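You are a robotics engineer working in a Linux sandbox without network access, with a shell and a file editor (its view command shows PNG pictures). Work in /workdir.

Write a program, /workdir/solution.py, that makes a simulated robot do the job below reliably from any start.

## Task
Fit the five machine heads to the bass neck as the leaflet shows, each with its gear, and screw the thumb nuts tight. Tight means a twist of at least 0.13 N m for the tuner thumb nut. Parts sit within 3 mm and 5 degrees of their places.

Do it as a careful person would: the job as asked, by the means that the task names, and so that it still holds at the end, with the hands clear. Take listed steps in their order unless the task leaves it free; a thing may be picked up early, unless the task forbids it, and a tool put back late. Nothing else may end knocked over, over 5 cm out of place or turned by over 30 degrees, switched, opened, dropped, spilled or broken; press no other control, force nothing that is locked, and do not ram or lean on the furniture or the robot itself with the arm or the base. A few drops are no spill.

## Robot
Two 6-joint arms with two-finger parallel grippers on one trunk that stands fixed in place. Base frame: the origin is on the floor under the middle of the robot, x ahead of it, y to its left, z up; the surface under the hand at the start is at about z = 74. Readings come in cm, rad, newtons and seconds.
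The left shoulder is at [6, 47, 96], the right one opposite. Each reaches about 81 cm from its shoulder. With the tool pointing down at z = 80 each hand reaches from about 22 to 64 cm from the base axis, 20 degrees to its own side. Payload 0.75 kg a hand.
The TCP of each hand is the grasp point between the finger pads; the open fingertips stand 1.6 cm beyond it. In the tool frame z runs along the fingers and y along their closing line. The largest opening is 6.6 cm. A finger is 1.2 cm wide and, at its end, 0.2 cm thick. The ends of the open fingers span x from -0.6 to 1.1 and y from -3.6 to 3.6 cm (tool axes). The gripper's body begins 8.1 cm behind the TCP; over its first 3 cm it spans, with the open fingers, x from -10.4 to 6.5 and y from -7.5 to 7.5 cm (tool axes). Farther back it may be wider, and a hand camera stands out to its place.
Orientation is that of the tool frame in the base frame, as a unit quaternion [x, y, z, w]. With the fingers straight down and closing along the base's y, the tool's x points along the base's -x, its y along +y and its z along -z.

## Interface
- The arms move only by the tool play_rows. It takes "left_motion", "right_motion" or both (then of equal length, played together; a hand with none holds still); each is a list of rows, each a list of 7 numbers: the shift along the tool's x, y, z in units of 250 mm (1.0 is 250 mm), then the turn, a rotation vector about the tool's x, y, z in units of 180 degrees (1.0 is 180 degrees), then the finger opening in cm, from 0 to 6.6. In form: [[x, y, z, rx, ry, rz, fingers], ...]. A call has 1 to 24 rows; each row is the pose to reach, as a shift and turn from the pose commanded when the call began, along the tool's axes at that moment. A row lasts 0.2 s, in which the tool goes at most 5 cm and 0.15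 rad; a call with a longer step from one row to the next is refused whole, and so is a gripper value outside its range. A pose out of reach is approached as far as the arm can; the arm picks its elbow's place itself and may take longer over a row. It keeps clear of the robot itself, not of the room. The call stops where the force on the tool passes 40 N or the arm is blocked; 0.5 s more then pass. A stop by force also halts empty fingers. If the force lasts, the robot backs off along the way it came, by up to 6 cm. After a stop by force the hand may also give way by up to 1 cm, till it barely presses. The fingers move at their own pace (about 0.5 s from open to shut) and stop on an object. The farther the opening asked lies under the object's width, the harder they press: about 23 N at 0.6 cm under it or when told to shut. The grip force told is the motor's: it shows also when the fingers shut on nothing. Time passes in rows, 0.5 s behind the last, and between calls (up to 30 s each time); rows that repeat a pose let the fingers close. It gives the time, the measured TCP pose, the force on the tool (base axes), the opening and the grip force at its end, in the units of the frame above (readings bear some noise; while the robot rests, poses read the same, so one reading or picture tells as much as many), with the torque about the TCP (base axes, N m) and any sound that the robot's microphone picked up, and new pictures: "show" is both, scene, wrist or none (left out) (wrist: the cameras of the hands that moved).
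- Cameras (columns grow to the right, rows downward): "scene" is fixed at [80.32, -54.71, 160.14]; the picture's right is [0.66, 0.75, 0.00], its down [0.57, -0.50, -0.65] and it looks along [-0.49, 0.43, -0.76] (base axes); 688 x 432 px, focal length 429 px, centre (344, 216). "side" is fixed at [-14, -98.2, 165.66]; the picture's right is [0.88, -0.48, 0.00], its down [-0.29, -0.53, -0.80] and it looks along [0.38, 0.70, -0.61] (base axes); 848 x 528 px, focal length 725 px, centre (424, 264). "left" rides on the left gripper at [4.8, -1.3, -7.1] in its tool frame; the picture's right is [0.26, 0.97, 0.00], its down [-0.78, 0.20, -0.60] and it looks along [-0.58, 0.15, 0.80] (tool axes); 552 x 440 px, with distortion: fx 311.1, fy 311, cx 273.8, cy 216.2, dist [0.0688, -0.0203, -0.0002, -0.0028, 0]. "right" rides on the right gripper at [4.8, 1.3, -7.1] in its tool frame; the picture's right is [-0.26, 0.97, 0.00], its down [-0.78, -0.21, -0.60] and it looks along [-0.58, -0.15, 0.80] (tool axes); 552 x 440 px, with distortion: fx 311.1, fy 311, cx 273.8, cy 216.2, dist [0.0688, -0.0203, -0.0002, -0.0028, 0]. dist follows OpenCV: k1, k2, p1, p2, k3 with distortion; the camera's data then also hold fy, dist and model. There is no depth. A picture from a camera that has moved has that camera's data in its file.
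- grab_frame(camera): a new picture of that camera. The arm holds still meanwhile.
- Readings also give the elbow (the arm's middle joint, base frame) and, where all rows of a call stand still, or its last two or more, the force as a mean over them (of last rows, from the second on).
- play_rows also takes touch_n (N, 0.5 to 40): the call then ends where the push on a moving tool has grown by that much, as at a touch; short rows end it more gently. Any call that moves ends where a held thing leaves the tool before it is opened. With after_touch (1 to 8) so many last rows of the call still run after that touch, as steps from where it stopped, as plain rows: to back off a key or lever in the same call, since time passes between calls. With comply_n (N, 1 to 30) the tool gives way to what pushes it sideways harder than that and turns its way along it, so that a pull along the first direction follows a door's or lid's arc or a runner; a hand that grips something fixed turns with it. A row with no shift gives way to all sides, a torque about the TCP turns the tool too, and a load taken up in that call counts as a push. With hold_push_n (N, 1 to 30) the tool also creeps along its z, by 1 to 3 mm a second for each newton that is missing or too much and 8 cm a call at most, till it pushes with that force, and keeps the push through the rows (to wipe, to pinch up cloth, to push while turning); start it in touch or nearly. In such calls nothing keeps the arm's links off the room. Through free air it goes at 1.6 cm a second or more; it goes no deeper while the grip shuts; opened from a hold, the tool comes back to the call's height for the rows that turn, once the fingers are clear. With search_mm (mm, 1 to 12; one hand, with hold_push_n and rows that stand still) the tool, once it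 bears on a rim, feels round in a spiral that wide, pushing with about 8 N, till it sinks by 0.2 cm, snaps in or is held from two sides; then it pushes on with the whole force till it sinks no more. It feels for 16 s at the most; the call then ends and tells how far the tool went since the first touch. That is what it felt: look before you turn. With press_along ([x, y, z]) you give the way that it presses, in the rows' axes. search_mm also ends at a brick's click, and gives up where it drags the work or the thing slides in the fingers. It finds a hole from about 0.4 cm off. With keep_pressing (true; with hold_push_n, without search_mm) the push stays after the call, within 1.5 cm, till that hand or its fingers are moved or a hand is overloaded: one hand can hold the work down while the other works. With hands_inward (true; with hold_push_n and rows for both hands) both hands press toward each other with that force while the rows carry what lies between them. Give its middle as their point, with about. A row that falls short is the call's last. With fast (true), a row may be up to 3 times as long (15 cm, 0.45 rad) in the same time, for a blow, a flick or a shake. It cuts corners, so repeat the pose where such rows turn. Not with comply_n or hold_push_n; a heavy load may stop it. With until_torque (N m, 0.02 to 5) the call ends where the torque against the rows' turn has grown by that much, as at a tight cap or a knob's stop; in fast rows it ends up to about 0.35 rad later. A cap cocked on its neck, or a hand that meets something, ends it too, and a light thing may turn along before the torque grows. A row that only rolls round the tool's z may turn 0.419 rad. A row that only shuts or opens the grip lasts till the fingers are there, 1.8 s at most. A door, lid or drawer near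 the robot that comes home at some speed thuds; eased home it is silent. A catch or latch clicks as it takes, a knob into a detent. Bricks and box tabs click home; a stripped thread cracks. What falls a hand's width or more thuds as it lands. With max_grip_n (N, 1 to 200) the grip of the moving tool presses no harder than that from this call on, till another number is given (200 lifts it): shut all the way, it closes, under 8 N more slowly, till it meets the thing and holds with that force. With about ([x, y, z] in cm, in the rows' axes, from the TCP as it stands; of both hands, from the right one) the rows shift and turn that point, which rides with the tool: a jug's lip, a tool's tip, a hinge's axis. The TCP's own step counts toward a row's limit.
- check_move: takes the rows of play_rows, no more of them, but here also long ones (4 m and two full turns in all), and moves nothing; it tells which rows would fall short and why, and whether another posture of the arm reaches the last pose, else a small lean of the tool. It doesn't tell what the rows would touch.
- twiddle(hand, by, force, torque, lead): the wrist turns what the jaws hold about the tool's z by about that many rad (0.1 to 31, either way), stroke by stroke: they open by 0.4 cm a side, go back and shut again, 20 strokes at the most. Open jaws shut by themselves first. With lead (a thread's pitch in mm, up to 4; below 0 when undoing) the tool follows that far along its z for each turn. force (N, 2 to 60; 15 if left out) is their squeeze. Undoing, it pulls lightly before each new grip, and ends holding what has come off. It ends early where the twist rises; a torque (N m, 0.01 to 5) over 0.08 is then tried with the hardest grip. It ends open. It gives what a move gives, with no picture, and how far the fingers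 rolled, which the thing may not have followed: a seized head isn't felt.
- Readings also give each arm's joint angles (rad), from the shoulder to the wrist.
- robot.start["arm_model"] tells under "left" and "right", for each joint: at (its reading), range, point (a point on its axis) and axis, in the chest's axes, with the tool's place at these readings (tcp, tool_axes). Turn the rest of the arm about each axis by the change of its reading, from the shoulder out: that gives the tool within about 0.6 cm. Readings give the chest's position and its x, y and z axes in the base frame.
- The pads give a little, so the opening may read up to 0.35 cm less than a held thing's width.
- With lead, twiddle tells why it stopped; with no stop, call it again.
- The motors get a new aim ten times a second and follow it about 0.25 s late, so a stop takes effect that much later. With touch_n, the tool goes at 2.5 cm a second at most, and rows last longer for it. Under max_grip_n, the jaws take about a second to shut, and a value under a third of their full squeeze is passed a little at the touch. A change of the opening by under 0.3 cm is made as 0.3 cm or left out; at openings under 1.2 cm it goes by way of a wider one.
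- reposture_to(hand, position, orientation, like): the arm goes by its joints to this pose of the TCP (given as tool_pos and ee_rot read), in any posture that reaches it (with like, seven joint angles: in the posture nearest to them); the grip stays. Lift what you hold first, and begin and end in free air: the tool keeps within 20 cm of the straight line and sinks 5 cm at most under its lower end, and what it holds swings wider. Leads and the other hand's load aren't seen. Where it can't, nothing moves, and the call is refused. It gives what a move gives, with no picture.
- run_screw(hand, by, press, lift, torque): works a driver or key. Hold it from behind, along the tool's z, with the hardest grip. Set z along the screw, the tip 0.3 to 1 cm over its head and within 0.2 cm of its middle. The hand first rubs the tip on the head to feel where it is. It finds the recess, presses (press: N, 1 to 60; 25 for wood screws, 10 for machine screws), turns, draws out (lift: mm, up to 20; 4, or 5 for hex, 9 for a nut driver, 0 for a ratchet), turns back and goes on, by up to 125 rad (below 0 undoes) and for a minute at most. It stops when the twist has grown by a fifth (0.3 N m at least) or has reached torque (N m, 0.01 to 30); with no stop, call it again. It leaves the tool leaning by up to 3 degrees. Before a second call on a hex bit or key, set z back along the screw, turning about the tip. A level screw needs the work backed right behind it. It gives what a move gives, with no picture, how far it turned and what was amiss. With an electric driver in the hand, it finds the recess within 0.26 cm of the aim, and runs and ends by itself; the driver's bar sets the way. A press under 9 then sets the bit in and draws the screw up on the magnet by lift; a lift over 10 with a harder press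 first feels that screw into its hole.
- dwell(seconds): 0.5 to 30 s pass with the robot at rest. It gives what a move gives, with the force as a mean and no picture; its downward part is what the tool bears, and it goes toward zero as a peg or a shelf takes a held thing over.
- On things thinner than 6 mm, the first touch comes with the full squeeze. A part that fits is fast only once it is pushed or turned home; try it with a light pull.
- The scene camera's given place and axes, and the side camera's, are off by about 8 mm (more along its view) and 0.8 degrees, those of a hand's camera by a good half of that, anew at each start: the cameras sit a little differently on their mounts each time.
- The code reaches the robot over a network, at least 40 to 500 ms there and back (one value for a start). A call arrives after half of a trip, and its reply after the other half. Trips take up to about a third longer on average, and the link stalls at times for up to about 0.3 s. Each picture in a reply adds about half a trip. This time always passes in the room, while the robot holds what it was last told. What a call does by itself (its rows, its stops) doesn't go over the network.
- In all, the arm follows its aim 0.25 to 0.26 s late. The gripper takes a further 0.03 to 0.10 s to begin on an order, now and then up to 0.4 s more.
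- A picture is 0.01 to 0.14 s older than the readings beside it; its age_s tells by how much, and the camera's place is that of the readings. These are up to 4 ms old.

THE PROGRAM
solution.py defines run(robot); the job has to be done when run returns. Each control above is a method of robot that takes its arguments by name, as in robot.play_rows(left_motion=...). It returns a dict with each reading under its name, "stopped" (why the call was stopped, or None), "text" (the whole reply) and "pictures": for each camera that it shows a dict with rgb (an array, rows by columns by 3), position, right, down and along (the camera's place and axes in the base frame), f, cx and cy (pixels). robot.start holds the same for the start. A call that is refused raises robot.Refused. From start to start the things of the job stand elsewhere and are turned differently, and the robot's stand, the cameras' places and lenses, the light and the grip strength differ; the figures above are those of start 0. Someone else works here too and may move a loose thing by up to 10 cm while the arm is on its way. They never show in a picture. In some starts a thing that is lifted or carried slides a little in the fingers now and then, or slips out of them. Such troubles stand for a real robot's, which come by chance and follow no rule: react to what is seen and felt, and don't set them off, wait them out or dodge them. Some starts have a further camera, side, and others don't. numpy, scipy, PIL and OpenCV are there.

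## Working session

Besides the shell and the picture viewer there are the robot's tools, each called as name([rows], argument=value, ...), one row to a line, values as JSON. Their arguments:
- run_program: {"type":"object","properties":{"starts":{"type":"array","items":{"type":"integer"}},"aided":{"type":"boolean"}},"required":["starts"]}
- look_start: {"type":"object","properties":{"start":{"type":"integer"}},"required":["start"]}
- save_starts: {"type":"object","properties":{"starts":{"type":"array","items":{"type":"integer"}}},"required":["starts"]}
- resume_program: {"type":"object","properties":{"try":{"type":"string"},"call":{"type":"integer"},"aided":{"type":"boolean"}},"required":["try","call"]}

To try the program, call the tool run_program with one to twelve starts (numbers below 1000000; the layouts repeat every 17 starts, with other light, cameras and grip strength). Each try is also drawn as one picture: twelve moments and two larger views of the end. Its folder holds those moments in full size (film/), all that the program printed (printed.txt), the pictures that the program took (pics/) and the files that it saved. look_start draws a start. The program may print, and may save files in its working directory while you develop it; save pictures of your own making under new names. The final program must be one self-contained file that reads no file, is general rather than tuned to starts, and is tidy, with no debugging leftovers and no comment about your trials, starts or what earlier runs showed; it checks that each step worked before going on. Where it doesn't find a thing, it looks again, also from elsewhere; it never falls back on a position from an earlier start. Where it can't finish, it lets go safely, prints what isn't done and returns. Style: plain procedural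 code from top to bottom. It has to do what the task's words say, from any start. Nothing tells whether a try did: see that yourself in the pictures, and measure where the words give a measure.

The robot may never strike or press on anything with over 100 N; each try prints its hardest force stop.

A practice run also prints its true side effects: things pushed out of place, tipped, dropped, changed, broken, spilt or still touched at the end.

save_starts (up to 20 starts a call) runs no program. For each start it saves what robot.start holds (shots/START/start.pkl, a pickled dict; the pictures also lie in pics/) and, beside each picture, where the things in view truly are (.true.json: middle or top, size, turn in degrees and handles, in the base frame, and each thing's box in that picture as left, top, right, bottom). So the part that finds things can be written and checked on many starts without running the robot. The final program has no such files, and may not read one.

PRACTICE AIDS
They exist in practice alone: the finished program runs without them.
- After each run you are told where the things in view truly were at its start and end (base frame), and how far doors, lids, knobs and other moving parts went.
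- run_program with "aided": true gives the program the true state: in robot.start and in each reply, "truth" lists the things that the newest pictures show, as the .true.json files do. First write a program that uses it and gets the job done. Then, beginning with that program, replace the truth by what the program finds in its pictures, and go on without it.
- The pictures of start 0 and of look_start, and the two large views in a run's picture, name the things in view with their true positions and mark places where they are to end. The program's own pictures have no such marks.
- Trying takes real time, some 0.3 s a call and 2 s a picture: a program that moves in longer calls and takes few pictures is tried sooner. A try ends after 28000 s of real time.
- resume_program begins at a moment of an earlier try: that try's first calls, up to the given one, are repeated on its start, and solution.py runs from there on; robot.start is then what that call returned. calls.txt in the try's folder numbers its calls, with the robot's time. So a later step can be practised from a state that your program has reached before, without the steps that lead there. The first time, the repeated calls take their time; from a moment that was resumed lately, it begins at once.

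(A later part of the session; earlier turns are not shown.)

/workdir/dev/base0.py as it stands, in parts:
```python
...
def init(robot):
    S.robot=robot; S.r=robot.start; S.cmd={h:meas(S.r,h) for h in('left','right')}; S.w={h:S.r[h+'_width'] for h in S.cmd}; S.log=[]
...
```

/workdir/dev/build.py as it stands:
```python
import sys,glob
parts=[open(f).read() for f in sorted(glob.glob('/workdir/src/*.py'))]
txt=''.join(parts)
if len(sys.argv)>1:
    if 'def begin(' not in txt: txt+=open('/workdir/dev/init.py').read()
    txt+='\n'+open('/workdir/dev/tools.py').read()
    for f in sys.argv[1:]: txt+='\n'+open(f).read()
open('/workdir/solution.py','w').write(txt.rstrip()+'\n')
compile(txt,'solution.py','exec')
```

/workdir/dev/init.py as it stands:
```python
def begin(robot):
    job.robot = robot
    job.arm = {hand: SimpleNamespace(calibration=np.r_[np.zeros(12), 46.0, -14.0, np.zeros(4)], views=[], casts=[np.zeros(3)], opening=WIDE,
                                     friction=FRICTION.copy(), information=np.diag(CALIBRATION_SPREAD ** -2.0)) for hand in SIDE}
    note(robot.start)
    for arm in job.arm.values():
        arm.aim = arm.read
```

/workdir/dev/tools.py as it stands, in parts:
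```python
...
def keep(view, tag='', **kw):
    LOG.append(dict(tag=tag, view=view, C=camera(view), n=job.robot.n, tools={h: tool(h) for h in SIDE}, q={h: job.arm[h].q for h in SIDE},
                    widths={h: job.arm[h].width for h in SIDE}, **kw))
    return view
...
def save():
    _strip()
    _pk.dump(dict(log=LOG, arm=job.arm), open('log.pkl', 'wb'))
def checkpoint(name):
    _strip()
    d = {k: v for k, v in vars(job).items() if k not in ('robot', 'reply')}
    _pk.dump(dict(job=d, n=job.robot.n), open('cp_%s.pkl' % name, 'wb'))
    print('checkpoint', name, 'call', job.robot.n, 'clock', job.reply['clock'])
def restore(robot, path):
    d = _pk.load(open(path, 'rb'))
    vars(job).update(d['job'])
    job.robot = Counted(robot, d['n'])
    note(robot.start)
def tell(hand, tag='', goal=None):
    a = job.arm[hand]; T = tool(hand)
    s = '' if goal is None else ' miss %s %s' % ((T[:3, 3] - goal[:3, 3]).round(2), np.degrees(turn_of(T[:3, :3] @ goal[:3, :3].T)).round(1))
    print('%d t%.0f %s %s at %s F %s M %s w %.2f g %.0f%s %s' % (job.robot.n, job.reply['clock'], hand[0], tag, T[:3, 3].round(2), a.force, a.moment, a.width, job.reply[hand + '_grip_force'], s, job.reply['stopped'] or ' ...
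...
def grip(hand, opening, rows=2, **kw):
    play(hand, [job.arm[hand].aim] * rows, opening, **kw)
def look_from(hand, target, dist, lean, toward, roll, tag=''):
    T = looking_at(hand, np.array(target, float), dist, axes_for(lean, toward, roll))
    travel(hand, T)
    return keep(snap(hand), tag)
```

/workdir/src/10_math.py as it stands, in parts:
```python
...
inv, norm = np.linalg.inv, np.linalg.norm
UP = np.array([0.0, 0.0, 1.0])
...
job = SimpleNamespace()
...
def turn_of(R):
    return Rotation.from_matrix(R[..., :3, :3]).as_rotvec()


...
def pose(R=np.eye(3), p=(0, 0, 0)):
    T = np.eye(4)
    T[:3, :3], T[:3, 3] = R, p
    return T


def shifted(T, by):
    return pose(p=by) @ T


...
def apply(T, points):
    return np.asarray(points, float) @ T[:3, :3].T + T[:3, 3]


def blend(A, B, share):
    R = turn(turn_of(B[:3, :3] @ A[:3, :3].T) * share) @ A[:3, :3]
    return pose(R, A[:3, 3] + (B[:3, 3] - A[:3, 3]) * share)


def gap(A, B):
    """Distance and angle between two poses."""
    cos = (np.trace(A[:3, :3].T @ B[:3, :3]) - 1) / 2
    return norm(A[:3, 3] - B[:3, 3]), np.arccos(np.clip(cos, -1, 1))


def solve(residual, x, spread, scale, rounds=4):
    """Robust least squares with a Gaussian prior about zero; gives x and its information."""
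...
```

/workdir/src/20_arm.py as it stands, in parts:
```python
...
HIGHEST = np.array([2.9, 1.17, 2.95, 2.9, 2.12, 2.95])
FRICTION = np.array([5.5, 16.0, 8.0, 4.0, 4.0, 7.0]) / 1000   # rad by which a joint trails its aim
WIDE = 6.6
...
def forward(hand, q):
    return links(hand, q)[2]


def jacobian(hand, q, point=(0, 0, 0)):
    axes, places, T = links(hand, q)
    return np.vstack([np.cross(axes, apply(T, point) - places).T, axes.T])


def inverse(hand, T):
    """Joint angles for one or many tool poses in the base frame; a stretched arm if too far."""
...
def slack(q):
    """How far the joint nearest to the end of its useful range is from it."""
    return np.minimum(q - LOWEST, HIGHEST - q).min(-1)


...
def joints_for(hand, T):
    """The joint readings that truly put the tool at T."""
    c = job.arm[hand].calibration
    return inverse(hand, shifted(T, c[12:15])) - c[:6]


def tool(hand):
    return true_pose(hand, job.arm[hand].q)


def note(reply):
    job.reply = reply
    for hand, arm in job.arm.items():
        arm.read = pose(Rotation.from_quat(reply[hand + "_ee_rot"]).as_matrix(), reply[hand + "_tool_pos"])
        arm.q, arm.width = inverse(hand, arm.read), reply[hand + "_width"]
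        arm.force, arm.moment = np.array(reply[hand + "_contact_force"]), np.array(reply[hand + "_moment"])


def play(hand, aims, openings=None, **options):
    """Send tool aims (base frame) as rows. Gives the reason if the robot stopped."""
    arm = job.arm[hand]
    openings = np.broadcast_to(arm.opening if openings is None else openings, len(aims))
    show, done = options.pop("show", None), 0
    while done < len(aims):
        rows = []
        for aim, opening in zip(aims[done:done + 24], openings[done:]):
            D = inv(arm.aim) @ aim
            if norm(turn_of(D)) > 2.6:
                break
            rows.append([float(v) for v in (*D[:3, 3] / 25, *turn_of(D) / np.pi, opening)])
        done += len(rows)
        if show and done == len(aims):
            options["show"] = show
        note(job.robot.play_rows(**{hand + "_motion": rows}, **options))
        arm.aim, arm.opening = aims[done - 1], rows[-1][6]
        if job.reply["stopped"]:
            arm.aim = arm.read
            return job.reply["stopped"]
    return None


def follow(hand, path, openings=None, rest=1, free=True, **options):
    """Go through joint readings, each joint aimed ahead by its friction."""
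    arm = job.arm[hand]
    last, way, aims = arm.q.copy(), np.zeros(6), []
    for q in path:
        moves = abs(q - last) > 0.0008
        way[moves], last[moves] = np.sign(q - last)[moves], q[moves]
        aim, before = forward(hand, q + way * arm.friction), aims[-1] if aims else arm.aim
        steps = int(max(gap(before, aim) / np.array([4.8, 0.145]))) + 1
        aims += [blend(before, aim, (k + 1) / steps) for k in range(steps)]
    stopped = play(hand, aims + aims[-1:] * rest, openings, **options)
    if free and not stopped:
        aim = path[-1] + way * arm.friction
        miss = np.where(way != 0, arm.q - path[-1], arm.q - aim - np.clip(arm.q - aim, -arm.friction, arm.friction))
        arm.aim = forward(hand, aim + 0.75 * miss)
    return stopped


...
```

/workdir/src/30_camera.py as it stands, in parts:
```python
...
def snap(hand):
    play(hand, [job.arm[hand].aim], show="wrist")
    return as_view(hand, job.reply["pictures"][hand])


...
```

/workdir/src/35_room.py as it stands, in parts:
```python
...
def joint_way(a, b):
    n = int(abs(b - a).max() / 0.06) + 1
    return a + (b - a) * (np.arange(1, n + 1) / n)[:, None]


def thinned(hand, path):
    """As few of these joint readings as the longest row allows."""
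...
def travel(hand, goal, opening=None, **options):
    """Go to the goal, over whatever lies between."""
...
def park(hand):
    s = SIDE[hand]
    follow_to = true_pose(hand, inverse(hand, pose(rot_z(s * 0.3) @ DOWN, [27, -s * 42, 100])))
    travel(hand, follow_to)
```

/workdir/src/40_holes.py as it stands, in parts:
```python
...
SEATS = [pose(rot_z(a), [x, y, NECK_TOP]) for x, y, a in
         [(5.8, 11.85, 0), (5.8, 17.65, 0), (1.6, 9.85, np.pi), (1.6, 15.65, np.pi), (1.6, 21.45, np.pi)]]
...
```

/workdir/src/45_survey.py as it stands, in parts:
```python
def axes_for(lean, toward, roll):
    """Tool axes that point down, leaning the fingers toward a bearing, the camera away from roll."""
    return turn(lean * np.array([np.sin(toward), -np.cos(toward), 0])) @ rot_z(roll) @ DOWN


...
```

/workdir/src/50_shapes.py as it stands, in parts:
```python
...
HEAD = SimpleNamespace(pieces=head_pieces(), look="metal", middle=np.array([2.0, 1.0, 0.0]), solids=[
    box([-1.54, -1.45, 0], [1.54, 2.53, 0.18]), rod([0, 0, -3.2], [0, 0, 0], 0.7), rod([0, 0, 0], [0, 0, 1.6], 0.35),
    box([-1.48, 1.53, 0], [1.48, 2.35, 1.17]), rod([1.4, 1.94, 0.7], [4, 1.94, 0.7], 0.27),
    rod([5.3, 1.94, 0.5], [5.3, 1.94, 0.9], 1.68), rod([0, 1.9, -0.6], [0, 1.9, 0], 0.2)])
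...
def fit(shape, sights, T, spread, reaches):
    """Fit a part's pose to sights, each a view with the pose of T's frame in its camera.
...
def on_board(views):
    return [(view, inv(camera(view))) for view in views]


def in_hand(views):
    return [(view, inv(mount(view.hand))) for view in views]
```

View /workdir/v/a.png

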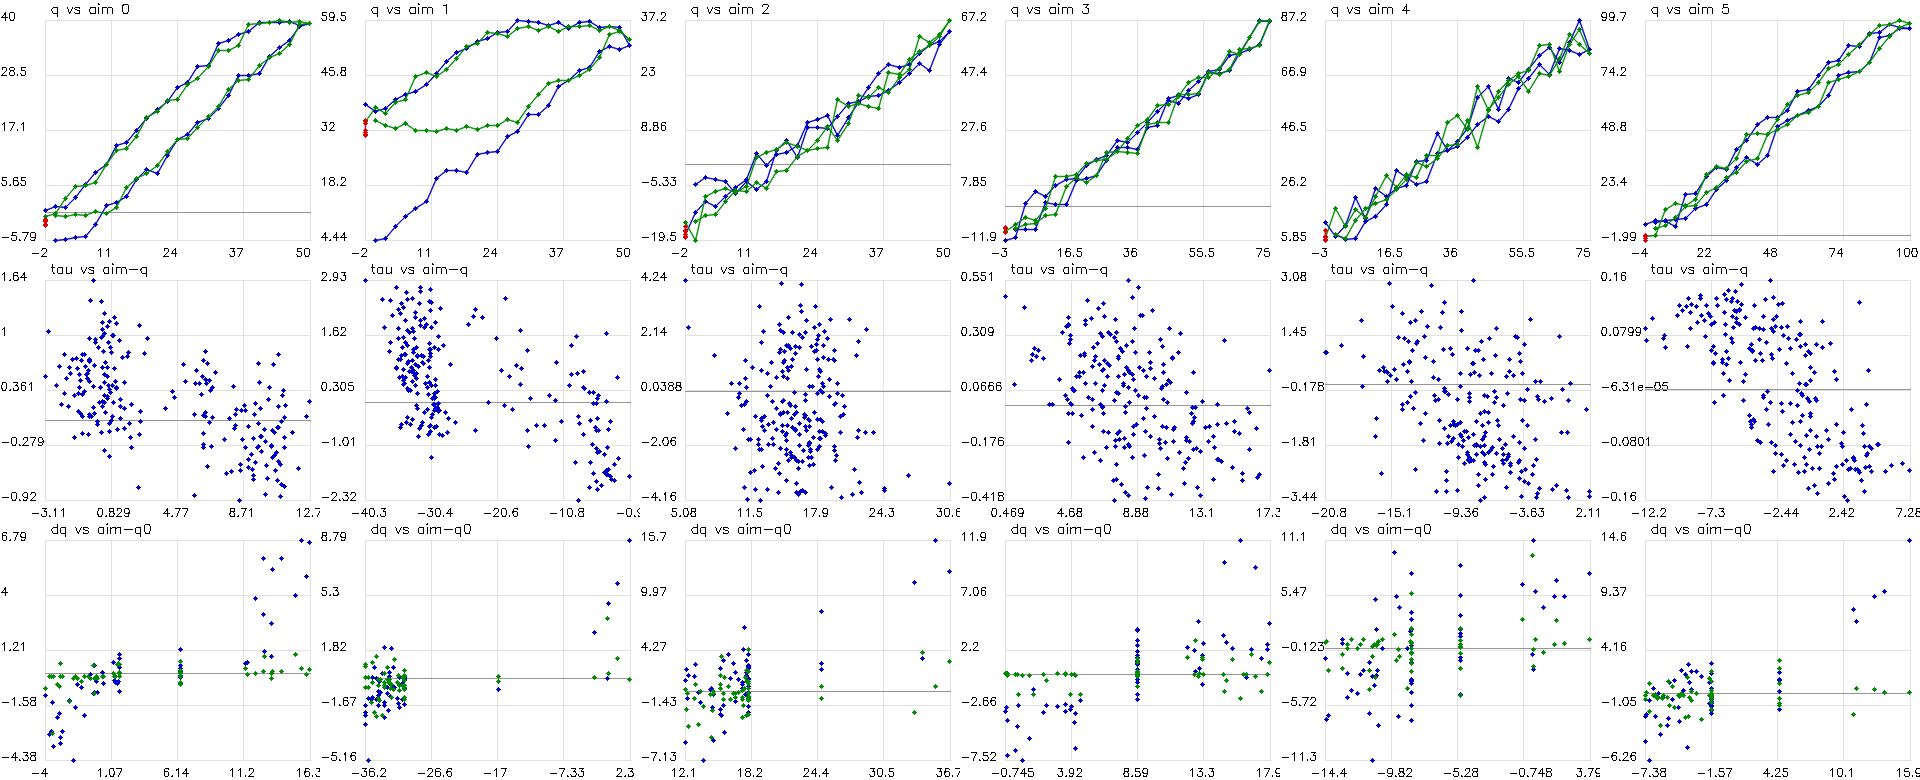

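```bash
cd /workdir && cat > exp/e4.py <<'E'
def run(robot):
    restore(robot,'/workdir/runs/010_start9/cp_cal.pkl')
    h='left'; arm=job.arm[h]
    G=pose(axes_for(0.3,0,0),[1.6,21,88]); q0=joints_for(h,G)
    follow(h,thinned(h,joint_way(arm.q,q0)),free=False)
    def trial(tag,f,n=14):
        P=[];Q=[];t=job.reply['clock']
        for k in range(n+1):
            note(f(k)); P.append(tool(h)[:3,3]); Q.append(arm.q)
        d=np.diff(P,axis=0)*10; dq=np.diff(Q,axis=0)*1e3
        print('%-22s mean %s sd %s dq sd %s dt %.1f'%(tag,d.mean(0).round(2),d.std(0).round(2),dq.std(0).round(1),(job.reply['clock']-t)/(n+1)))
    R=job.robot; Z=[0,0,0,0,0,0,6.6]
    trial('dwell',lambda k:R.dwell(seconds=0.5))
    trial('zero1',lambda k:R.play_rows(left_motion=[Z]))
    trial('zero4',lambda k:R.play_rows(left_motion=[Z]*4))
    trial('tiny',lambda k:R.play_rows(left_motion=[[1e-9,0,0,0,0,0,6.6]]))
    trial('right moves',lambda k:R.play_rows(right_motion=[[0.004*(-1)**k,0,0,0,0,0,6.6]]))
    for s in (0.002,0.01,0.03,0.1):
        trial('z %.3f'%s,lambda k:R.play_rows(left_motion=[[0,0,-s/25,0,0,0,6.6]]))
    trial('z .1 touch',lambda k:R.play_rows(left_motion=[[0,0,-.1/25,0,0,0,6.6]],touch_n=30))
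    trial('z .1 x6',lambda k:R.play_rows(left_motion=[[0,0,-.1/25*(i+1)/6,0,0,0,6.6] for i in range(6)]))
    trial('z .1 hold6',lambda k:R.play_rows(left_motion=[[0,0,-.1/25,0,0,0,6.6] for i in range(6)]))
    trial('z .1 fast',lambda k:R.play_rows(left_motion=[[0,0,-.1/25,0,0,0,6.6]],fast=True))
    trial('z .1 comply',lambda k:R.play_rows(left_motion=[[0,0,-.1/25,0,0,0,6.6]],comply_n=30))
    trial('grip',lambda k:R.play_rows(left_motion=[[0,0,0,0,0,0,3+k%2]]))
    trial('dwell',lambda k:R.dwell(seconds=0.5))
    trial('grab',lambda k:R.grab_frame(camera='left') and R.dwell(seconds=0.5),3)
    print(R.grab_frame(camera='left').keys())
E
python3 dev/build.py exp/e4.py
```

```text
(no output)
```

resume_program(try="010_start9", call=55)

```text
start 9: the program ran to its end; ended at 383 s after 251 calls; force stops 0; side effects: none; picture: runs/013_start9/film.png
truly, at the start (base frame, cm): machine head middle [62.2, 44.7, 75.2], turned 29.0 degrees; tuner gear middle [41.9, -16.0, 76.4], turned -90.0 degrees; machine head middle [57.4, 28.2, 77.9], turned -90.0 degrees; tuner gear middle [41.9, -21.6, 76.4], turned -90.0 degrees; machine head middle [57.4, 21.0, 77.9], turned -90.0 degrees; tuner gear middle [41.9, -27.2, 76.4], turned -90.0 degrees; machine head middle [44.0, 46.0, 75.2], turned 58.0 degrees; tuner gear middle [41.9, -32.8, 76.4], turned -90.0 degrees; machine head middle [40.8, 21.9, 76.5], turned -149.0 degrees; tuner gear middle [41.9, -38.4, 76.4], turned -90.0 degrees; tuner thumb nut middle [59.9, -5.3, 75.8], turned -117.0 degrees; tuner thumb nut middle [43.1, -10.2, 75.8], turned -81.0 degrees; tuner thumb nut middle [41.3, -2.0, 75.8], turned 147.0 degrees; tuner thumb nut middle [56.3, -27.4, 75.8], turned -75.0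 degrees; tuner thumb nut middle [37.8, -45.0, 75.8], turned 66.0 degrees; neck work board middle [48.1, -12.5, 76.3], turned -90.0 degrees
truly, at the end (base frame, cm): machine head middle [62.2, 44.7, 75.2], turned 29.0 degrees; tuner gear middle [41.9, -16.0, 76.4], turned -90.0 degrees; machine head middle [57.4, 28.2, 77.9], turned -90.0 degrees; tuner gear middle [41.9, -21.6, 76.4], turned -90.0 degrees; machine head middle [57.4, 21.0, 77.9], turned -90.0 degrees; tuner gear middle [41.9, -27.2, 76.4], turned -90.0 degrees; machine head middle [44.0, 46.0, 75.2], turned 58.0 degrees; tuner gear middle [41.9, -32.8, 76.4], turned -90.0 degrees; machine head middle [40.8, 21.9, 76.5], turned -149.0 degrees; tuner gear middle [41.9, -38.4, 76.4], turned -90.0 degrees; tuner thumb nut middle [59.9, -5.3, 75.8], turned -117.0 degrees; tuner thumb nut middle [43.1, -10.2, 75.8], turned -81.0 degrees; tuner thumb nut middle [41.3, -2.0, 75.8], turned 147.0 degrees; tuner thumb nut middle [56.3, -27.4, 75.8], turned -75.0 degrees; tuner thumb nut middle [37.8, -45.0, 75.8], turned 66.0 degrees; neck work board middle [48.1, -12.5, 76.3], turned -90.0 degrees
dwell                  mean [ 0.06 -0.04 -0.01] sd [0.05 0.05 0.06] dq sd [0.2 0.4 0.7 0.4 0.7 0.6] dt 1.2
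zero1                  mean [ 0.01 -0.01 -0.06] sd [0.03 0.03 0.1 ] dq sd [0.  0.3 0.3 0.  0.2 0.1] dt 0.9
zero4                  mean [ 0.01  0.03 -0.07] sd [0.03 0.08 0.06] dq sd [0.2 0.5 0.9 0.4 0.8 0.6] dt 1.5
tiny                   mean [ 0.01 -0.01 -0.04] sd [0.03 0.03 0.05] dq sd [0.  0.2 0.3 0.  0.1 0. ] dt 0.9
right moves            mean [ 0.    0.01 -0.02] sd [0.   0.03 0.04] dq sd [0.2 0.4 0.9 0.6 0.9 0.4] dt 0.9
z 0.002                mean [-0.03 -0.   -0.01] sd [0.08 0.04 0.05] dq sd [0.2 0.4 0.7 0.4 0.8 0.7] dt 0.9
z 0.010                mean [0.01 0.01 0.05] sd [0.1  0.12 0.05] dq sd [0.3 0.5 1.  0.8 0.9 0.9] dt 0.9
z 0.030                mean [-0.04  0.04  0.06] sd [0.15 0.15 0.05] dq sd [0.2 0.6 1.2 0.3 1.9 1.2] dt 0.9
z 0.100                mean [-0.28  0.15  0.49] sd [0.21 0.41 0.45] dq sd [0.8 1.1 1.4 1.5 1.8 1.5] dt 0.9
z .1 touch             mean [-0.24 -0.    0.97] sd [0.27 0.31 0.58] dq sd [0.4 1.1 1.9 0.8 2.  1. ] dt 0.9
z .1 x6                mean [-0.3  -0.05  0.98] sd [0.37 0.33 0.37] dq sd [0.8 1.  1.3 1.  1.3 0.7] dt 1.9
z .1 hold6             mean [-0.3  -0.05  0.97] sd [0.25 0.2  0.64] dq sd [0.5 1.6 1.8 1.1 2.1 1.9] dt 1.9
z .1 fast              mean [-0.23 -0.03  1.02] sd [0.31 0.25 0.84] dq sd [0.3 1.6 2.2 0.6 2.3 1.5] dt 0.9
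z .1 comply            mean [-0.26 -0.04  1.02] sd [0.41 0.29 0.69] dq sd [0.8 1.5 1.8 0.9 1.8 1.4] dt 0.9
grip                   mean [-0.01 -0.14  0.4 ] sd [0.75 0.76 0.58] dq sd [0.6 0.8 2.4 2.8 5.4 1.8] dt 1.1
dwell                  mean [-0.04 -0.04  0.17] sd [0.18 0.15 0.11] dq sd [0.2 0.8 1.4 0.5 1.5 0.2] dt 1.2
grab                   mean [-0.03 -0.03  0.03] sd [0.05 0.05 0.17] dq sd [0.1 0.7 1.1 0.6 1.2 0.1] dt 1.4
dict_keys(['stopped', 'text', 'taken', 'pictures'])
```

```bash
cd /workdir && python3 - <<'E'
s=open('src/20_arm.py').read()
s=s.replace("FRICTION = np.array([5.5, 16.0, 8.0, 4.0, 4.0, 7.0]) / 1000 ","FRICTION = np.array([4.5, 14.0, 2.0, 1.0, 0.5, 2.5]) / 1000 ")
a=s.index('def follow(')
s=s[:a]+'''def follow(hand, path, openings=None, rest=1, learn=0.8, **options):
    """Go through joint readings, each joint aimed ahead by its friction and its usual miss."""
    arm = job.arm[hand]
    last, aims = arm.q.copy(), []
    for q in path:
        moves = abs(q - last) > 0.0003
        arm.way[moves], last[moves] = np.sign(q - last)[moves], q[moves]
        aim, before = forward(hand, q + arm.bias + arm.way * FRICTION), aims[-1] if aims else arm.aim
        steps = int(max(gap(before, aim) / np.array([4.8, 0.145]))) + 1
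        aims += [blend(before, aim, (k + 1) / steps) for k in range(steps)]
    stopped = play(hand, aims + aims[-1:] * rest, openings, **options)
    if not stopped:
        arm.bias += learn * (path[-1] - arm.q)
    return stopped


def straight(hand, goal, step=2.0, start=None):
    """Joint readings along a straight way of the tool."""
    start = tool(hand) if start is None else start
    n = int(max(gap(start, goal) / np.array([step, 0.05 * step]))) + 1
    return joints_for(hand, np.array([blend(start, goal, (k + 1) / n) for k in range(n)]))


def miss_of(hand, goal, point):
    """The shift of the tool's given point, and the turn, that lead to the goal."""
    T = tool(hand)
    return np.r_[apply(goal, point) - apply(T, point), turn_of(goal[:3, :3] @ T[:3, :3].T)]


def correction(hand, miss, point, allowed):
    """The joints' change for a small move; the two stiff joints turn back only if they must."""
    arm = job.arm[hand]
    A, b = jacobian(hand, arm.q + arm.calibration[:6], point) / allowed[:, None], miss / allowed
    best = None
    for still in ([], [0], [1], [0, 1]):
        free = [k for k in range(6) if k not in still]
        change = np.zeros(6)
        change[free] = np.linalg.solve(A[:, free].T @ A[:, free] + np.eye(len(free)) * 60.0 ** 2, A[:, free].T @ b)
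        cost = np.sum((A @ change - b) ** 2) + (change * arm.way < 0) @ [1, 3, 0, 0, 0, 0]
        if best is None or cost < best[0]:
            best = cost, change
    return best[1]


def settle(hand, goal, point=(0, 0, 0), within=(0.05, 0.1, 0.015), tries=10):
    """Correct the pose till the tool's given point is within so much sideways, in height and in angle."""
    allowed = np.repeat(within, [2, 1, 3])
    for k in range(tries + 1):
        miss = miss_of(hand, goal, point)
        if max(norm(part) for part in np.split(miss / allowed, [2, 3])) < 1 or k == tries:
            return k
        follow(hand, [job.arm[hand].q + correction(hand, miss, point, allowed)], rest=0)


'''
s=s.replace("rows.append([float(v) for v in","rows.append([round(float(v), 8) for v in")
open('src/20_arm.py','w').write(s)
s=open('dev/init.py').read().replace("friction=FRICTION.copy(),","way=np.zeros(6), bias=np.zeros(6),"); open('dev/init.py','w').write(s)
s=open('dev/tools.py').read().replace("    note(robot.start)\n","    note(robot.start)\n    for a in job.arm.values():\n        if not hasattr(a,'way'): a.way, a.bias = np.zeros(6), np.zeros(6)\n"); open('dev/tools.py','w').write(s)
E
cat > exp/e4.py <<'E'
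def run(robot):
    restore(robot,'/workdir/runs/010_start9/cp_cal.pkl')
    rnd=np.random.default_rng(0); pad=np.array([0.39,0,3.0]); rec=[]
    for h in ('left','right'):
        arm=job.arm[h]
        for k in range(8):
            toward=-0.75 if h=='left' else 0.85
            G=pose(axes_for(rnd.uniform(0.3,0.7),toward+rnd.normal(0,0.3),rnd.uniform(-2,2)),[3+rnd.normal(0,2),15+rnd.normal(0,4),86])
            if slack(joints_for(h,G))<0: continue
            travel(h,shifted(G,3*UP)); follow(h,straight(h,shifted(G,1*UP),0.5)); follow(h,straight(h,shifted(G,0.2*UP),0.2))
            e=[]
            for i in range(8):
                m=miss_of(h,G,pad); e.append('%.1f/%.1f/%.1f'%(norm(m[:2])*10,m[2]*10,np.degrees(norm(m[3:]))))
                if settle(h,G,pad,tries=1)==0: break
            d=[]
            for i in range(5):
                G=shifted(G,-0.1*UP); follow(h,[arm.q+correction(h,miss_of(h,G,pad),pad,np.repeat([0.05,0.1,0.015],[2,1,3]))],rest=0)
                m=miss_of(h,G,pad); d.append('%.1f/%.1f'%(norm(m[:2])*10,m[2]*10))
            print(h,'%.2f'%arm.q[2],' '.join(e),'|',' '.join(d),(arm.bias*1e3).round(0))
        park(h)
E
python3 dev/build.py exp/e4.py
```

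```text
(no output)
```

resume_program(try="010_start9", call=55)

```text
start 9: the program ran to its end; ended at 344 s after 172 calls; force stops 0; side effects: none; picture: runs/014_start9/film.png
truly, at the start (base frame, cm): machine head middle [62.2, 44.7, 75.2], turned 29.0 degrees; tuner gear middle [41.9, -16.0, 76.4], turned -90.0 degrees; machine head middle [57.4, 28.2, 77.9], turned -90.0 degrees; tuner gear middle [41.9, -21.6, 76.4], turned -90.0 degrees; machine head middle [57.4, 21.0, 77.9], turned -90.0 degrees; tuner gear middle [41.9, -27.2, 76.4], turned -90.0 degrees; machine head middle [44.0, 46.0, 75.2], turned 58.0 degrees; tuner gear middle [41.9, -32.8, 76.4], turned -90.0 degrees; machine head middle [40.8, 21.9, 76.5], turned -149.0 degrees; tuner gear middle [41.9, -38.4, 76.4], turned -90.0 degrees; tuner thumb nut middle [59.9, -5.3, 75.8], turned -117.0 degrees; tuner thumb nut middle [43.1, -10.2, 75.8], turned -81.0 degrees; tuner thumb nut middle [41.3, -2.0, 75.8], turned 147.0 degrees; tuner thumb nut middle [56.3, -27.4, 75.8], turned -75.0 degrees; tuner thumb nut middle [37.8, -45.0, 75.8], turned 66.0 degrees; neck work board middle [48.1, -12.5, 76.3], turned -90.0 degrees
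truly, at the end (base frame, cm): machine head middle [62.2, 44.7, 75.2], turned 29.0 degrees; tuner gear middle [41.9, -16.0, 76.4], turned -90.0 degrees; machine head middle [57.4, 28.2, 77.9], turned -90.0 degrees; tuner gear middle [41.9, -21.6, 76.4], turned -90.0 degrees; machine head middle [57.4, 21.0, 77.9], turned -90.0 degrees; tuner gear middle [41.9, -27.2, 76.4], turned -90.0 degrees; machine head middle [44.0, 46.0, 75.2], turned 58.0 degrees; tuner gear middle [41.9, -32.8, 76.4], turned -90.0 degrees; machine head middle [40.8, 21.9, 76.5], turned -149.0 degrees; tuner gear middle [41.9, -38.4, 76.4], turned -90.0 degrees; tuner thumb nut middle [59.9, -5.3, 75.8], turned -117.0 degrees; tuner thumb nut middle [43.1, -10.2, 75.8], turned -81.0 degrees; tuner thumb nut middle [41.3, -2.0, 75.8], turned 147.0 degrees; tuner thumb nut middle [56.3, -27.4, 75.8], turned -75.0 degrees; tuner thumb nut middle [37.8, -45.0, 75.8], turned 66.0 degrees; bass neck middle [51.8, -25.9, 77.9], turned -90.0 degrees
left 1.03 1.0/-1.2/0.4 0.4/1.7/0.2 2.1/3.8/0.6 0.6/1.5/0.4 0.3/1.2/0.4 0.2/1.1/0.4 0.2/1.0/0.4 0.6/0.1/0.4 | 1.5/-3.3 0.5/0.6 0.6/-0.3 0.7/-1.2 0.5/-2.0 [  4. -18.  11.  20.  -9.  -8.]
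left 0.95 0.5/-1.3/0.2 0.6/-1.1/0.2 0.9/1.6/0.1 1.4/1.5/0.6 1.2/1.0/0.7 0.9/0.4/0.3 0.6/0.7/0.3 0.6/0.7/0.3 | 0.6/0.3 1.4/-2.1 0.6/-2.2 2.0/-3.3 1.4/-0.7 [  4. -19.  15.   7.  -6.   2.]
left 0.99 0.3/-3.8/0.3 0.3/-0.7/0.1 | 0.3/-1.9 1.3/2.9 1.1/2.0 0.5/1.3 1.1/-0.4 [  5. -24.  15.  12. -14.  -1.]
left 1.05 1.3/-5.5/0.5 0.0/1.2/0.3 0.6/1.1/0.1 1.0/1.9/0.4 2.0/2.2/0.7 1.0/0.9/0.5 1.0/-1.4/0.2 2.4/-1.8/0.2 | 0.3/-1.2 0.8/0.2 0.8/-0.7 1.4/-0.2 1.7/-0.5 [  6. -18.  16.  15.  -7.  -3.]
left 0.87 0.1/-1.1/0.2 0.1/-0.9/0.2 | 0.2/-1.4 1.4/2.2 1.6/2.5 0.5/0.6 0.9/-0.4 [  5. -24.  20.   8. -12.   1.]
left 1.09 0.2/-3.2/0.4 1.2/2.3/0.3 1.7/2.9/0.4 1.5/2.2/0.5 0.6/0.6/0.3 0.7/0.5/0.3 0.9/0.5/0.2 0.7/-1.2/0.8 | 0.9/-1.4 2.1/-2.4 1.3/1.1 1.2/-0.2 0.4/1.0 [  7. -23.  19.   7.  -9.  -1.]
left 1.16 0.3/-2.8/0.1 0.6/-0.0/0.1 1.7/-0.9/0.4 0.2/0.8/0.2 | 0.7/0.6 1.5/1.1 1.7/2.5 0.4/0.8 0.5/-0.6 [  6. -20.  14.  13. -14.  -2.]
left 1.16 1.0/-4.1/0.4 0.8/-1.4/0.4 2.6/2.9/0.7 0.8/2.7/0.5 0.5/0.9/0.5 | 0.5/-0.6 0.9/-1.7 1.9/-2.5 0.3/0.0 1.3/0.3 [  3. -18.  17.  13. -12.  -7.]
right 1.16 0.8/-2.6/0.6 1.3/0.2/0.3 0.6/1.5/0.4 3.3/3.5/0.7 1.7/2.2/0.6 0.5/1.0/0.3 0.4/0.9/0.3 | 1.1/-0.6 1.2/-1.7 1.0/-2.0 1.5/0.7 0.4/-0.6 [  4. -20.   5.   0.  -8.   7.]
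right 0.86 1.1/2.4/0.3 2.5/3.0/0.6 1.2/1.9/0.4 0.8/-2.1/0.4 2.8/-2.4/0.8 0.8/-0.4/0.5 1.0/0.4/0.5 1.0/-0.2/0.4 | 1.6/0.1 0.4/-1.3 2.2/-1.5 0.7/-0.0 0.6/-0.9 [  5. -25.  19.   8. -13.  -2.]
right 0.51 0.7/-3.1/0.8 1.3/-2.7/0.6 2.0/3.1/0.2 1.6/3.7/0.5 1.3/2.6/0.7 1.3/-1.9/0.4 0.5/0.6/0.5 0.6/0.6/0.5 | 0.6/3.9 1.6/1.4 0.2/-3.6 1.6/-5.2 1.5/-4.4 [  6. -38.  39.  -3. -25.   6.]
right 1.15 1.4/-0.6/0.4 1.4/1.2/0.5 0.5/0.9/0.4 0.3/1.5/0.4 0.1/0.6/0.5 | 0.6/-0.7 0.7/-1.7 2.1/-3.1 1.0/0.3 3.6/3.4 [  4. -24.   9.  10. -14.  -2.]
```

```bash
cd /workdir && cat > exp/e4.py <<'E'
def step(h,G,pad,mode,gain):
    arm=job.arm[h]; m=miss_of(h,G,pad); m[2]=min(m[2],0)
    m[:3]*=min(1,0.12/max(norm(m[:3]),1e-6))
    if mode=='cart':
        play(h,[shifted(arm.aim,m[:3]*gain)])
    else:
        A=jacobian(h,arm.q+arm.calibration[:6],pad)[:3]
        free={'wrist':[2,3,4],'mix':[0,1,2,3,4]}[mode]
        ch=np.zeros(6); B=A[:,free]; ch[free]=B.T@np.linalg.solve(B@B.T+np.eye(3)*25,m[:3]*gain)
        if mode=='wrist':
            B=A[:2,3:5]; ch[:]=0; ch[3:5]=B.T@np.linalg.solve(B@B.T+np.eye(2)*9,m[:2]*gain)
            ch+=np.linalg.solve(jacobian(h,arm.q,pad),[0,0,m[2],0,0,0])
        play(h,[forward(h,inverse(h,arm.aim)+ch)])
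def run(robot):
    restore(robot,'/workdir/runs/010_start9/cp_cal.pkl')
    rnd=np.random.default_rng(0); pad=np.array([0.39,0,3.0]); rec=[]
    h='left'; arm=job.arm[h]
    for mode,gain in (('cart',1),('wrist',1),('cart',1.6),('wrist',0.6)):
        E=[];Z=[];An=[]
        for k in range(8):
            toward=-0.75 if h=='left' else 0.85
            G=pose(axes_for(rnd.uniform(0.3,0.7),toward+rnd.normal(0,0.3),rnd.uniform(-2,2)),[3+rnd.normal(0,2),15+rnd.normal(0,4),86])
            if slack(joints_for(h,G))<0: continue
            travel(h,shifted(G,3*UP)); follow(h,straight(h,shifted(G,1*UP),0.5)); follow(h,straight(h,shifted(G,0.1*UP),0.2))
            e=[]
            for i in range(13):
                if i>=7: G=shifted(G,-0.07*UP)
                if i: step(h,G,pad,mode,gain)
                m=miss_of(h,G,pad); e.append([norm(m[:2])*10,m[2]*10,np.degrees(norm(m[3:]))])
            E.append(e)
        E=np.array(E); print(mode,gain,'\n lat',E[...,0].mean(0).round(2),'\n max',E[...,0].max(0).round(2),'\n z',E[...,1].mean(0).round(2),'\n zsd',E[...,1].std(0).round(2),'\n ang',E[...,2].mean(0).round(2))
E
python3 dev/build.py exp/e4.py
```

```text
(no output)
```

resume_program(try="010_start9", call=55)

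```text
start 9: the program ran to its end; ended at 685 s after 474 calls; force stops 0; side effects: none; picture: runs/015_start9/film.png
truly, at the start (base frame, cm): machine head middle [62.2, 44.7, 75.2], turned 29.0 degrees; tuner gear middle [41.9, -16.0, 76.4], turned -90.0 degrees; machine head middle [57.4, 28.2, 77.9], turned -90.0 degrees; tuner gear middle [41.9, -21.6, 76.4], turned -90.0 degrees; machine head middle [57.4, 21.0, 77.9], turned -90.0 degrees; tuner gear middle [41.9, -27.2, 76.4], turned -90.0 degrees; machine head middle [44.0, 46.0, 75.2], turned 58.0 degrees; tuner gear middle [41.9, -32.8, 76.4], turned -90.0 degrees; machine head middle [40.8, 21.9, 76.5], turned -149.0 degrees; tuner gear middle [41.9, -38.4, 76.4], turned -90.0 degrees; tuner thumb nut middle [59.9, -5.3, 75.8], turned -117.0 degrees; tuner thumb nut middle [43.1, -10.2, 75.8], turned -81.0 degrees; tuner thumb nut middle [41.3, -2.0, 75.8], turned 147.0 degrees; tuner thumb nut middle [56.3, -27.4, 75.8], turned -75.0 degrees; tuner thumb nut middle [37.8, -45.0, 75.8], turned 66.0 degrees; neck work board middle [48.1, -12.5, 76.3], turned -90.0 degrees
truly, at the end (base frame, cm): machine head middle [62.2, 44.7, 75.2], turned 29.0 degrees; tuner gear middle [41.9, -16.0, 76.4], turned -90.0 degrees; machine head middle [57.4, 28.2, 77.9], turned -90.0 degrees; tuner gear middle [41.9, -21.6, 76.4], turned -90.0 degrees; machine head middle [57.4, 21.0, 77.9], turned -90.0 degrees; tuner gear middle [41.9, -27.2, 76.4], turned -90.0 degrees; machine head middle [44.0, 46.0, 75.2], turned 58.0 degrees; tuner gear middle [41.9, -32.8, 76.4], turned -90.0 degrees; machine head middle [40.8, 21.9, 76.5], turned -149.0 degrees; tuner gear middle [41.9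, -38.4, 76.4], turned -90.0 degrees; tuner thumb nut middle [59.9, -5.3, 75.8], turned -117.0 degrees; tuner thumb nut middle [43.1, -10.2, 75.8], turned -81.0 degrees; tuner thumb nut middle [41.3, -2.0, 75.8], turned 147.0 degrees; tuner thumb nut middle [56.3, -27.4, 75.8], turned -75.0 degrees; tuner thumb nut middle [37.8, -45.0, 75.8], turned 66.0 degrees; neck work board middle [48.1, -12.5, 76.3], turned -90.0 degrees
cart 1 
 lat [0.98 0.98 0.97 1.31 1.76 1.67 1.77 0.76 0.87 0.7  0.72 0.63 0.74] 
 max [1.51 2.02 1.57 2.15 3.48 3.42 2.76 1.3  1.72 2.01 1.3  1.23 1.43] 
 z [-1.09  0.71  1.13  2.15  3.51  3.91  4.42  3.81  3.16  3.06  2.41  2.21  2.33] 
 zsd [0.68 1.34 1.11 1.65 1.33 1.41 0.98 0.93 0.68 0.97 1.03 1.44 1.76] 
 ang [0.32 0.33 0.33 0.43 0.44 0.49 0.53 0.54 0.55 0.58 0.58 0.57 0.63]
wrist 1 
 lat [0.85 0.65 1.17 0.81 0.57 0.96 1.39 0.72 0.82 0.78 0.77 0.77 0.76] 
 max [1.66 1.01 1.91 1.43 1.22 1.87 2.65 1.19 1.65 1.32 1.78 1.45 2.  ] 
 z [-1.72 -0.46  1.56  1.5   1.99  2.51  2.87  2.22  1.48  1.07  0.25 -0.04 -0.  ] 
 zsd [0.93 0.96 1.4  1.33 1.01 0.6  0.97 0.94 0.67 0.74 1.18 1.24 0.88] 
 ang [0.36 0.3  0.34 0.37 0.37 0.35 0.58 0.52 0.47 0.49 0.78 0.77 0.61]
cart 1.6 
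 lat [0.91 1.1  1.07 1.33 1.15 1.02 1.45 1.26 1.24 1.56 1.01 1.07 1.32] 
 max [2.38 2.12 2.75 2.59 2.15 1.56 2.8  2.23 2.09 2.6  1.59 1.92 2.58] 
 z [-1.78  0.11  2.18  3.08  3.81  4.26  5.19  4.53  3.68  3.32  3.73  2.97  2.95] 
 zsd [1.78 2.1  2.3  2.47 2.08 1.55 1.93 3.38 3.25 3.5  2.53 1.65 1.47] 
 ang [0.38 0.39 0.44 0.54 0.59 0.56 0.57 0.63 0.64 0.66 0.71 0.65 0.67]
wrist 0.6 
 lat [0.77 0.9  1.15 1.26 0.96 0.77 0.85 0.97 0.69 0.68 0.96 0.65 0.72] 
 max [1.47 1.54 3.13 3.03 1.39 1.54 1.6  1.98 1.47 1.63 1.68 1.04 1.4 ] 
 z [-0.75  0.32  1.62  2.2   2.29  2.39  2.46  1.65  0.88  0.8  -0.15 -0.2  -0.48] 
 zsd [1.06 0.74 1.41 1.59 1.   1.15 1.2  1.13 1.26 1.95 1.8  1.58 1.37] 
 ang [0.29 0.31 0.47 0.51 0.47 0.61 0.64 0.72 0.71 0.72 0.81 0.88 0.9 ]
```

```bash
cd /workdir && cat >> dev/tools.py <<'E'
def said():
    t=job.reply['text']; return ' | '.join(l for l in t.split('\n') if not any(l.startswith(p) for p in ('clock','left_','right_','chest','left joints','right joints')))
def held_at(h,X,S,pt,tag=''):
    P=inv(S)@tool(h)@X
    a=job.arm[h]
    print('%d %s tip %s ang %s F %s w %.2f %s'%(job.robot.n,tag,(apply(P,pt)).round(2),np.degrees(turn_of(P)).round(1),a.force,a.width,said()))
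    return apply(P,pt)
E
cat > exp/e5.py <<'E'
def run(robot):
    restore(robot,'/workdir/runs/011_start9/cp_held.pkl')
    h='left'; arm=job.arm[h]; S=SEATS[4]; tip=np.array([0,0,-3.2])
    try:
        X=job.held
        at=lambda z: shifted(S,z*UP)@inv(X)
        for z in (5,4.2,3.8,3.5,3.3,3.1,2.9,2.7,2.4,2.0,1.5,1.0,0.7,0.5,0.3,0.1,-0.1,-0.3):
            follow(h,straight(h,at(z),0.2),learn=0.6 if z>3.3 else 0.2); held_at(h,X,S,tip,'z %.1f'%z)
            if z in (3.5,2.0,0.7,-0.3):
                v=keep(snap(h),'ins',held=X)
        checkpoint('in')
        grip(h,3.6); held_at(h,X,S,tip,'open'); keep(snap(h),'ins',H=S)
        follow(h,straight(h,shifted(tool(h),4*UP),0.5))
        vs=[look_from(h,apply(S,HEAD.middle),14,0.35,-0.6,roll,'seated') for roll in (-1.2,0.6)]
        H,share,n=fit(HEAD,on_board(vs),S,[.3,.3,.3,.05,.05,.05],[8,5,3,2]); print(H,share,n)
        checkpoint('seated')
    finally:
        save()
E
python3 dev/build.py exp/e5.py
```

```text
(no output)
```

resume_program(try="011_start9", call=92)

```text
start 9: the program ran to its end; ended at 212 s after 29 calls; force stops 0; side effects: none; picture: runs/016_start9/film.png
truly, at the start (base frame, cm): machine head middle [62.2, 44.7, 75.2], turned 29.0 degrees; tuner gear middle [41.9, -16.0, 76.4], turned -90.0 degrees; machine head middle [57.4, 28.2, 77.9], turned -90.0 degrees; tuner gear middle [41.9, -21.6, 76.4], turned -90.0 degrees; machine head middle [57.4, 21.0, 77.9], turned -90.0 degrees; tuner gear middle [41.9, -27.2, 76.4], turned -90.0 degrees; machine head middle [44.0, 46.0, 75.2], turned 58.0 degrees; tuner gear middle [41.9, -32.8, 76.4], turned -90.0 degrees; machine head middle [40.8, 21.9, 76.5], turned -149.0 degrees; tuner gear middle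 [41.9, -38.4, 76.4], turned -90.0 degrees; tuner thumb nut middle [59.9, -5.3, 75.8], turned -117.0 degrees; tuner thumb nut middle [43.1, -10.2, 75.8], turned -81.0 degrees; tuner thumb nut middle [41.3, -2.0, 75.8], turned 147.0 degrees; tuner thumb nut middle [56.3, -27.4, 75.8], turned -75.0 degrees; tuner thumb nut middle [37.8, -45.0, 75.8], turned 66.0 degrees; neck work board middle [48.1, -12.5, 76.3], turned -90.0 degrees
truly, at the end (base frame, cm): machine head middle [62.2, 44.7, 75.2], turned 29.0 degrees; tuner gear middle [41.9, -16.0, 76.4], turned -90.0 degrees; machine head middle [57.4, 28.2, 77.9], turned -90.0 degrees; tuner gear middle [41.9, -21.6, 76.4], turned -90.0 degrees; machine head middle [47.3, 7.6, 78.4], turned -90.0 degrees; tuner gear middle [41.9, -27.2, 76.4], turned -90.0 degrees; machine head middle [44.0, 46.0, 75.2], turned 58.0 degrees; tuner gear middle [41.9, -32.8, 76.4], turned -90.0 degrees; machine head middle [40.8, 21.9, 76.5], turned -149.0 degrees; tuner gear middle [41.9, -38.4, 76.4], turned -90.0 degrees; tuner thumb nut middle [59.9, -5.3, 75.8], turned -117.0 degrees; tuner thumb nut middle [43.1, -10.2, 75.8], turned -81.0 degrees; tuner thumb nut middle [41.3, -2.0, 75.8], turned 147.0 degrees; tuner thumb nut middle [56.3, -27.4, 75.8], turned -75.0 degrees; tuner thumb nut middle [37.8, -45.0, 75.8], turned 66.0 degrees; neck work board middle [48.1, -12.5, 76.3], turned -90.0 degrees
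93 z 5.0 tip [-0.32 -0.11  2.04] ang [-0.2  0.5  0.3] F [ 0.1 -1.3  2.7] w 2.44 
94 z 4.2 tip [-0.2  -0.15  1.11] ang [-0.2  0.4  0.1] F [ 1.9 -0.6  3.2] w 2.44 
95 z 3.8 tip [-0.01  0.02  0.67] ang [ 0.2 -0.1 -0.1] F [ 1.2 -0.3  3. ] w 2.44 
96 z 3.5 tip [-0.07 -0.02  0.33] ang [ 0.1  0.1 -0.1] F [ 1.6 -0.2  2.6] w 2.44 
98 z 3.3 tip [ 0.11 -0.13 -0.05] ang [-0.2 -0.2  0. ] F [-6.6  7.5  1.9] w 2.44 
99 z 3.1 tip [ 0.09 -0.09 -0.08] ang [-0.1 -0.2  0. ] F [-7.   8.7  1.9] w 2.44 
100 z 2.9 tip [ 0.   -0.07 -0.27] ang [-0.1  0.  -0.1] F [ 1.5 -0.2  3.2] w 2.44 
101 z 2.7 tip [-0.01 -0.07 -0.48] ang [-0.1  0.  -0.1] F [1.8 0.  3.5] w 2.44 
102 z 2.4 tip [-0.02 -0.07 -0.79] ang [-0.1  0.  -0.1] F [ 1.2 -0.6  2.7] w 2.44 
103 z 2.0 tip [-0.05 -0.08 -1.16] ang [-0.1  0.  -0.1] F [ 1.9 -0.3  3.9] w 2.44 
105 z 1.5 tip [-0.02 -0.09 -1.68] ang [-0.1 -0.  -0.1] F [1.2 0.1 3.1] w 2.44 
106 z 1.0 tip [-0.03 -0.06 -2.16] ang [ 0.  0. -0.] F [1.3 0.1 3.2] w 2.44 
107 z 0.7 tip [ 0.08 -0.12 -2.71] ang [-0.2 -0.3 -0.1] F [-5.1  5.2  1.8] w 2.44 
109 z 0.5 tip [ 0.05 -0.07 -2.73] ang [-0.1 -0.2  0. ] F [ 9.6 -8.7 -3.2] w 2.44 
110 z 0.3 tip [-0.02 -0.07 -2.92] ang [-0.1 -0.  -0. ] F [1.3 0.6 3.4] w 2.44 
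111 z 0.1 tip [-0.   -0.03 -3.11] ang [ 0.  -0.1 -0. ] F [0.6 0.8 3. ] w 2.44 
112 z -0.1 tip [-0.03 -0.03 -3.17] ang [ 0.  0. -0.] F [0.  2.6 5.8] w 2.44 
113 z -0.3 tip [-0.02 -0.02 -3.19] ang [ 0.  0. -0.] F [-1.2  2.3  7.7] w 2.44 
checkpoint in call 114 clock 197.3
115 open tip [-0.03 -0.1  -3.14] ang [-0.2 -0.   0. ] F [-3.   4.   0.4] w 3.64 
[[-1.     0.003  0.007  1.509]
 [-0.002 -1.     0.009 21.518]
 [ 0.007  0.009  1.    79.243]
 [ 0.     0.     0.     1.   ]] 0.6553353473400162 397
checkpoint seated call 121 clock 211.8
```

```bash
cd /workdir && cat > exp/e6.py <<'E'
def run(robot):
    restore(robot,'/workdir/runs/016_start9/cp_in.pkl')
    h='left'; arm=job.arm[h]; S=SEATS[4]; tip=np.array([0,0,-3.2])
    try:
        X=job.held
        at=lambda z: shifted(S,z*UP)@inv(X)
        for z in (-1,-2,-3,-4,-5,-2,0,0.5,1.0,0.5,0,-0.3):
            follow(h,straight(h,at(z),0.3),learn=0.0); held_at(h,X,S,tip,'z %.1f'%z)
            if z in (-5,1.0):
                v=keep(snap(h),'ins',held=X)
                Y,share,n=fit(HEAD,in_hand([v]),X,[.2,.2,.2,.1,.1,.1],[10,6,4,3,2]); D=inv(X)@Y; print('in hand',D[:3,3],np.degrees(turn_of(D)),share,n)
    finally:
        save()
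E
python3 dev/build.py exp/e6.py
```

```text
(no output)
```

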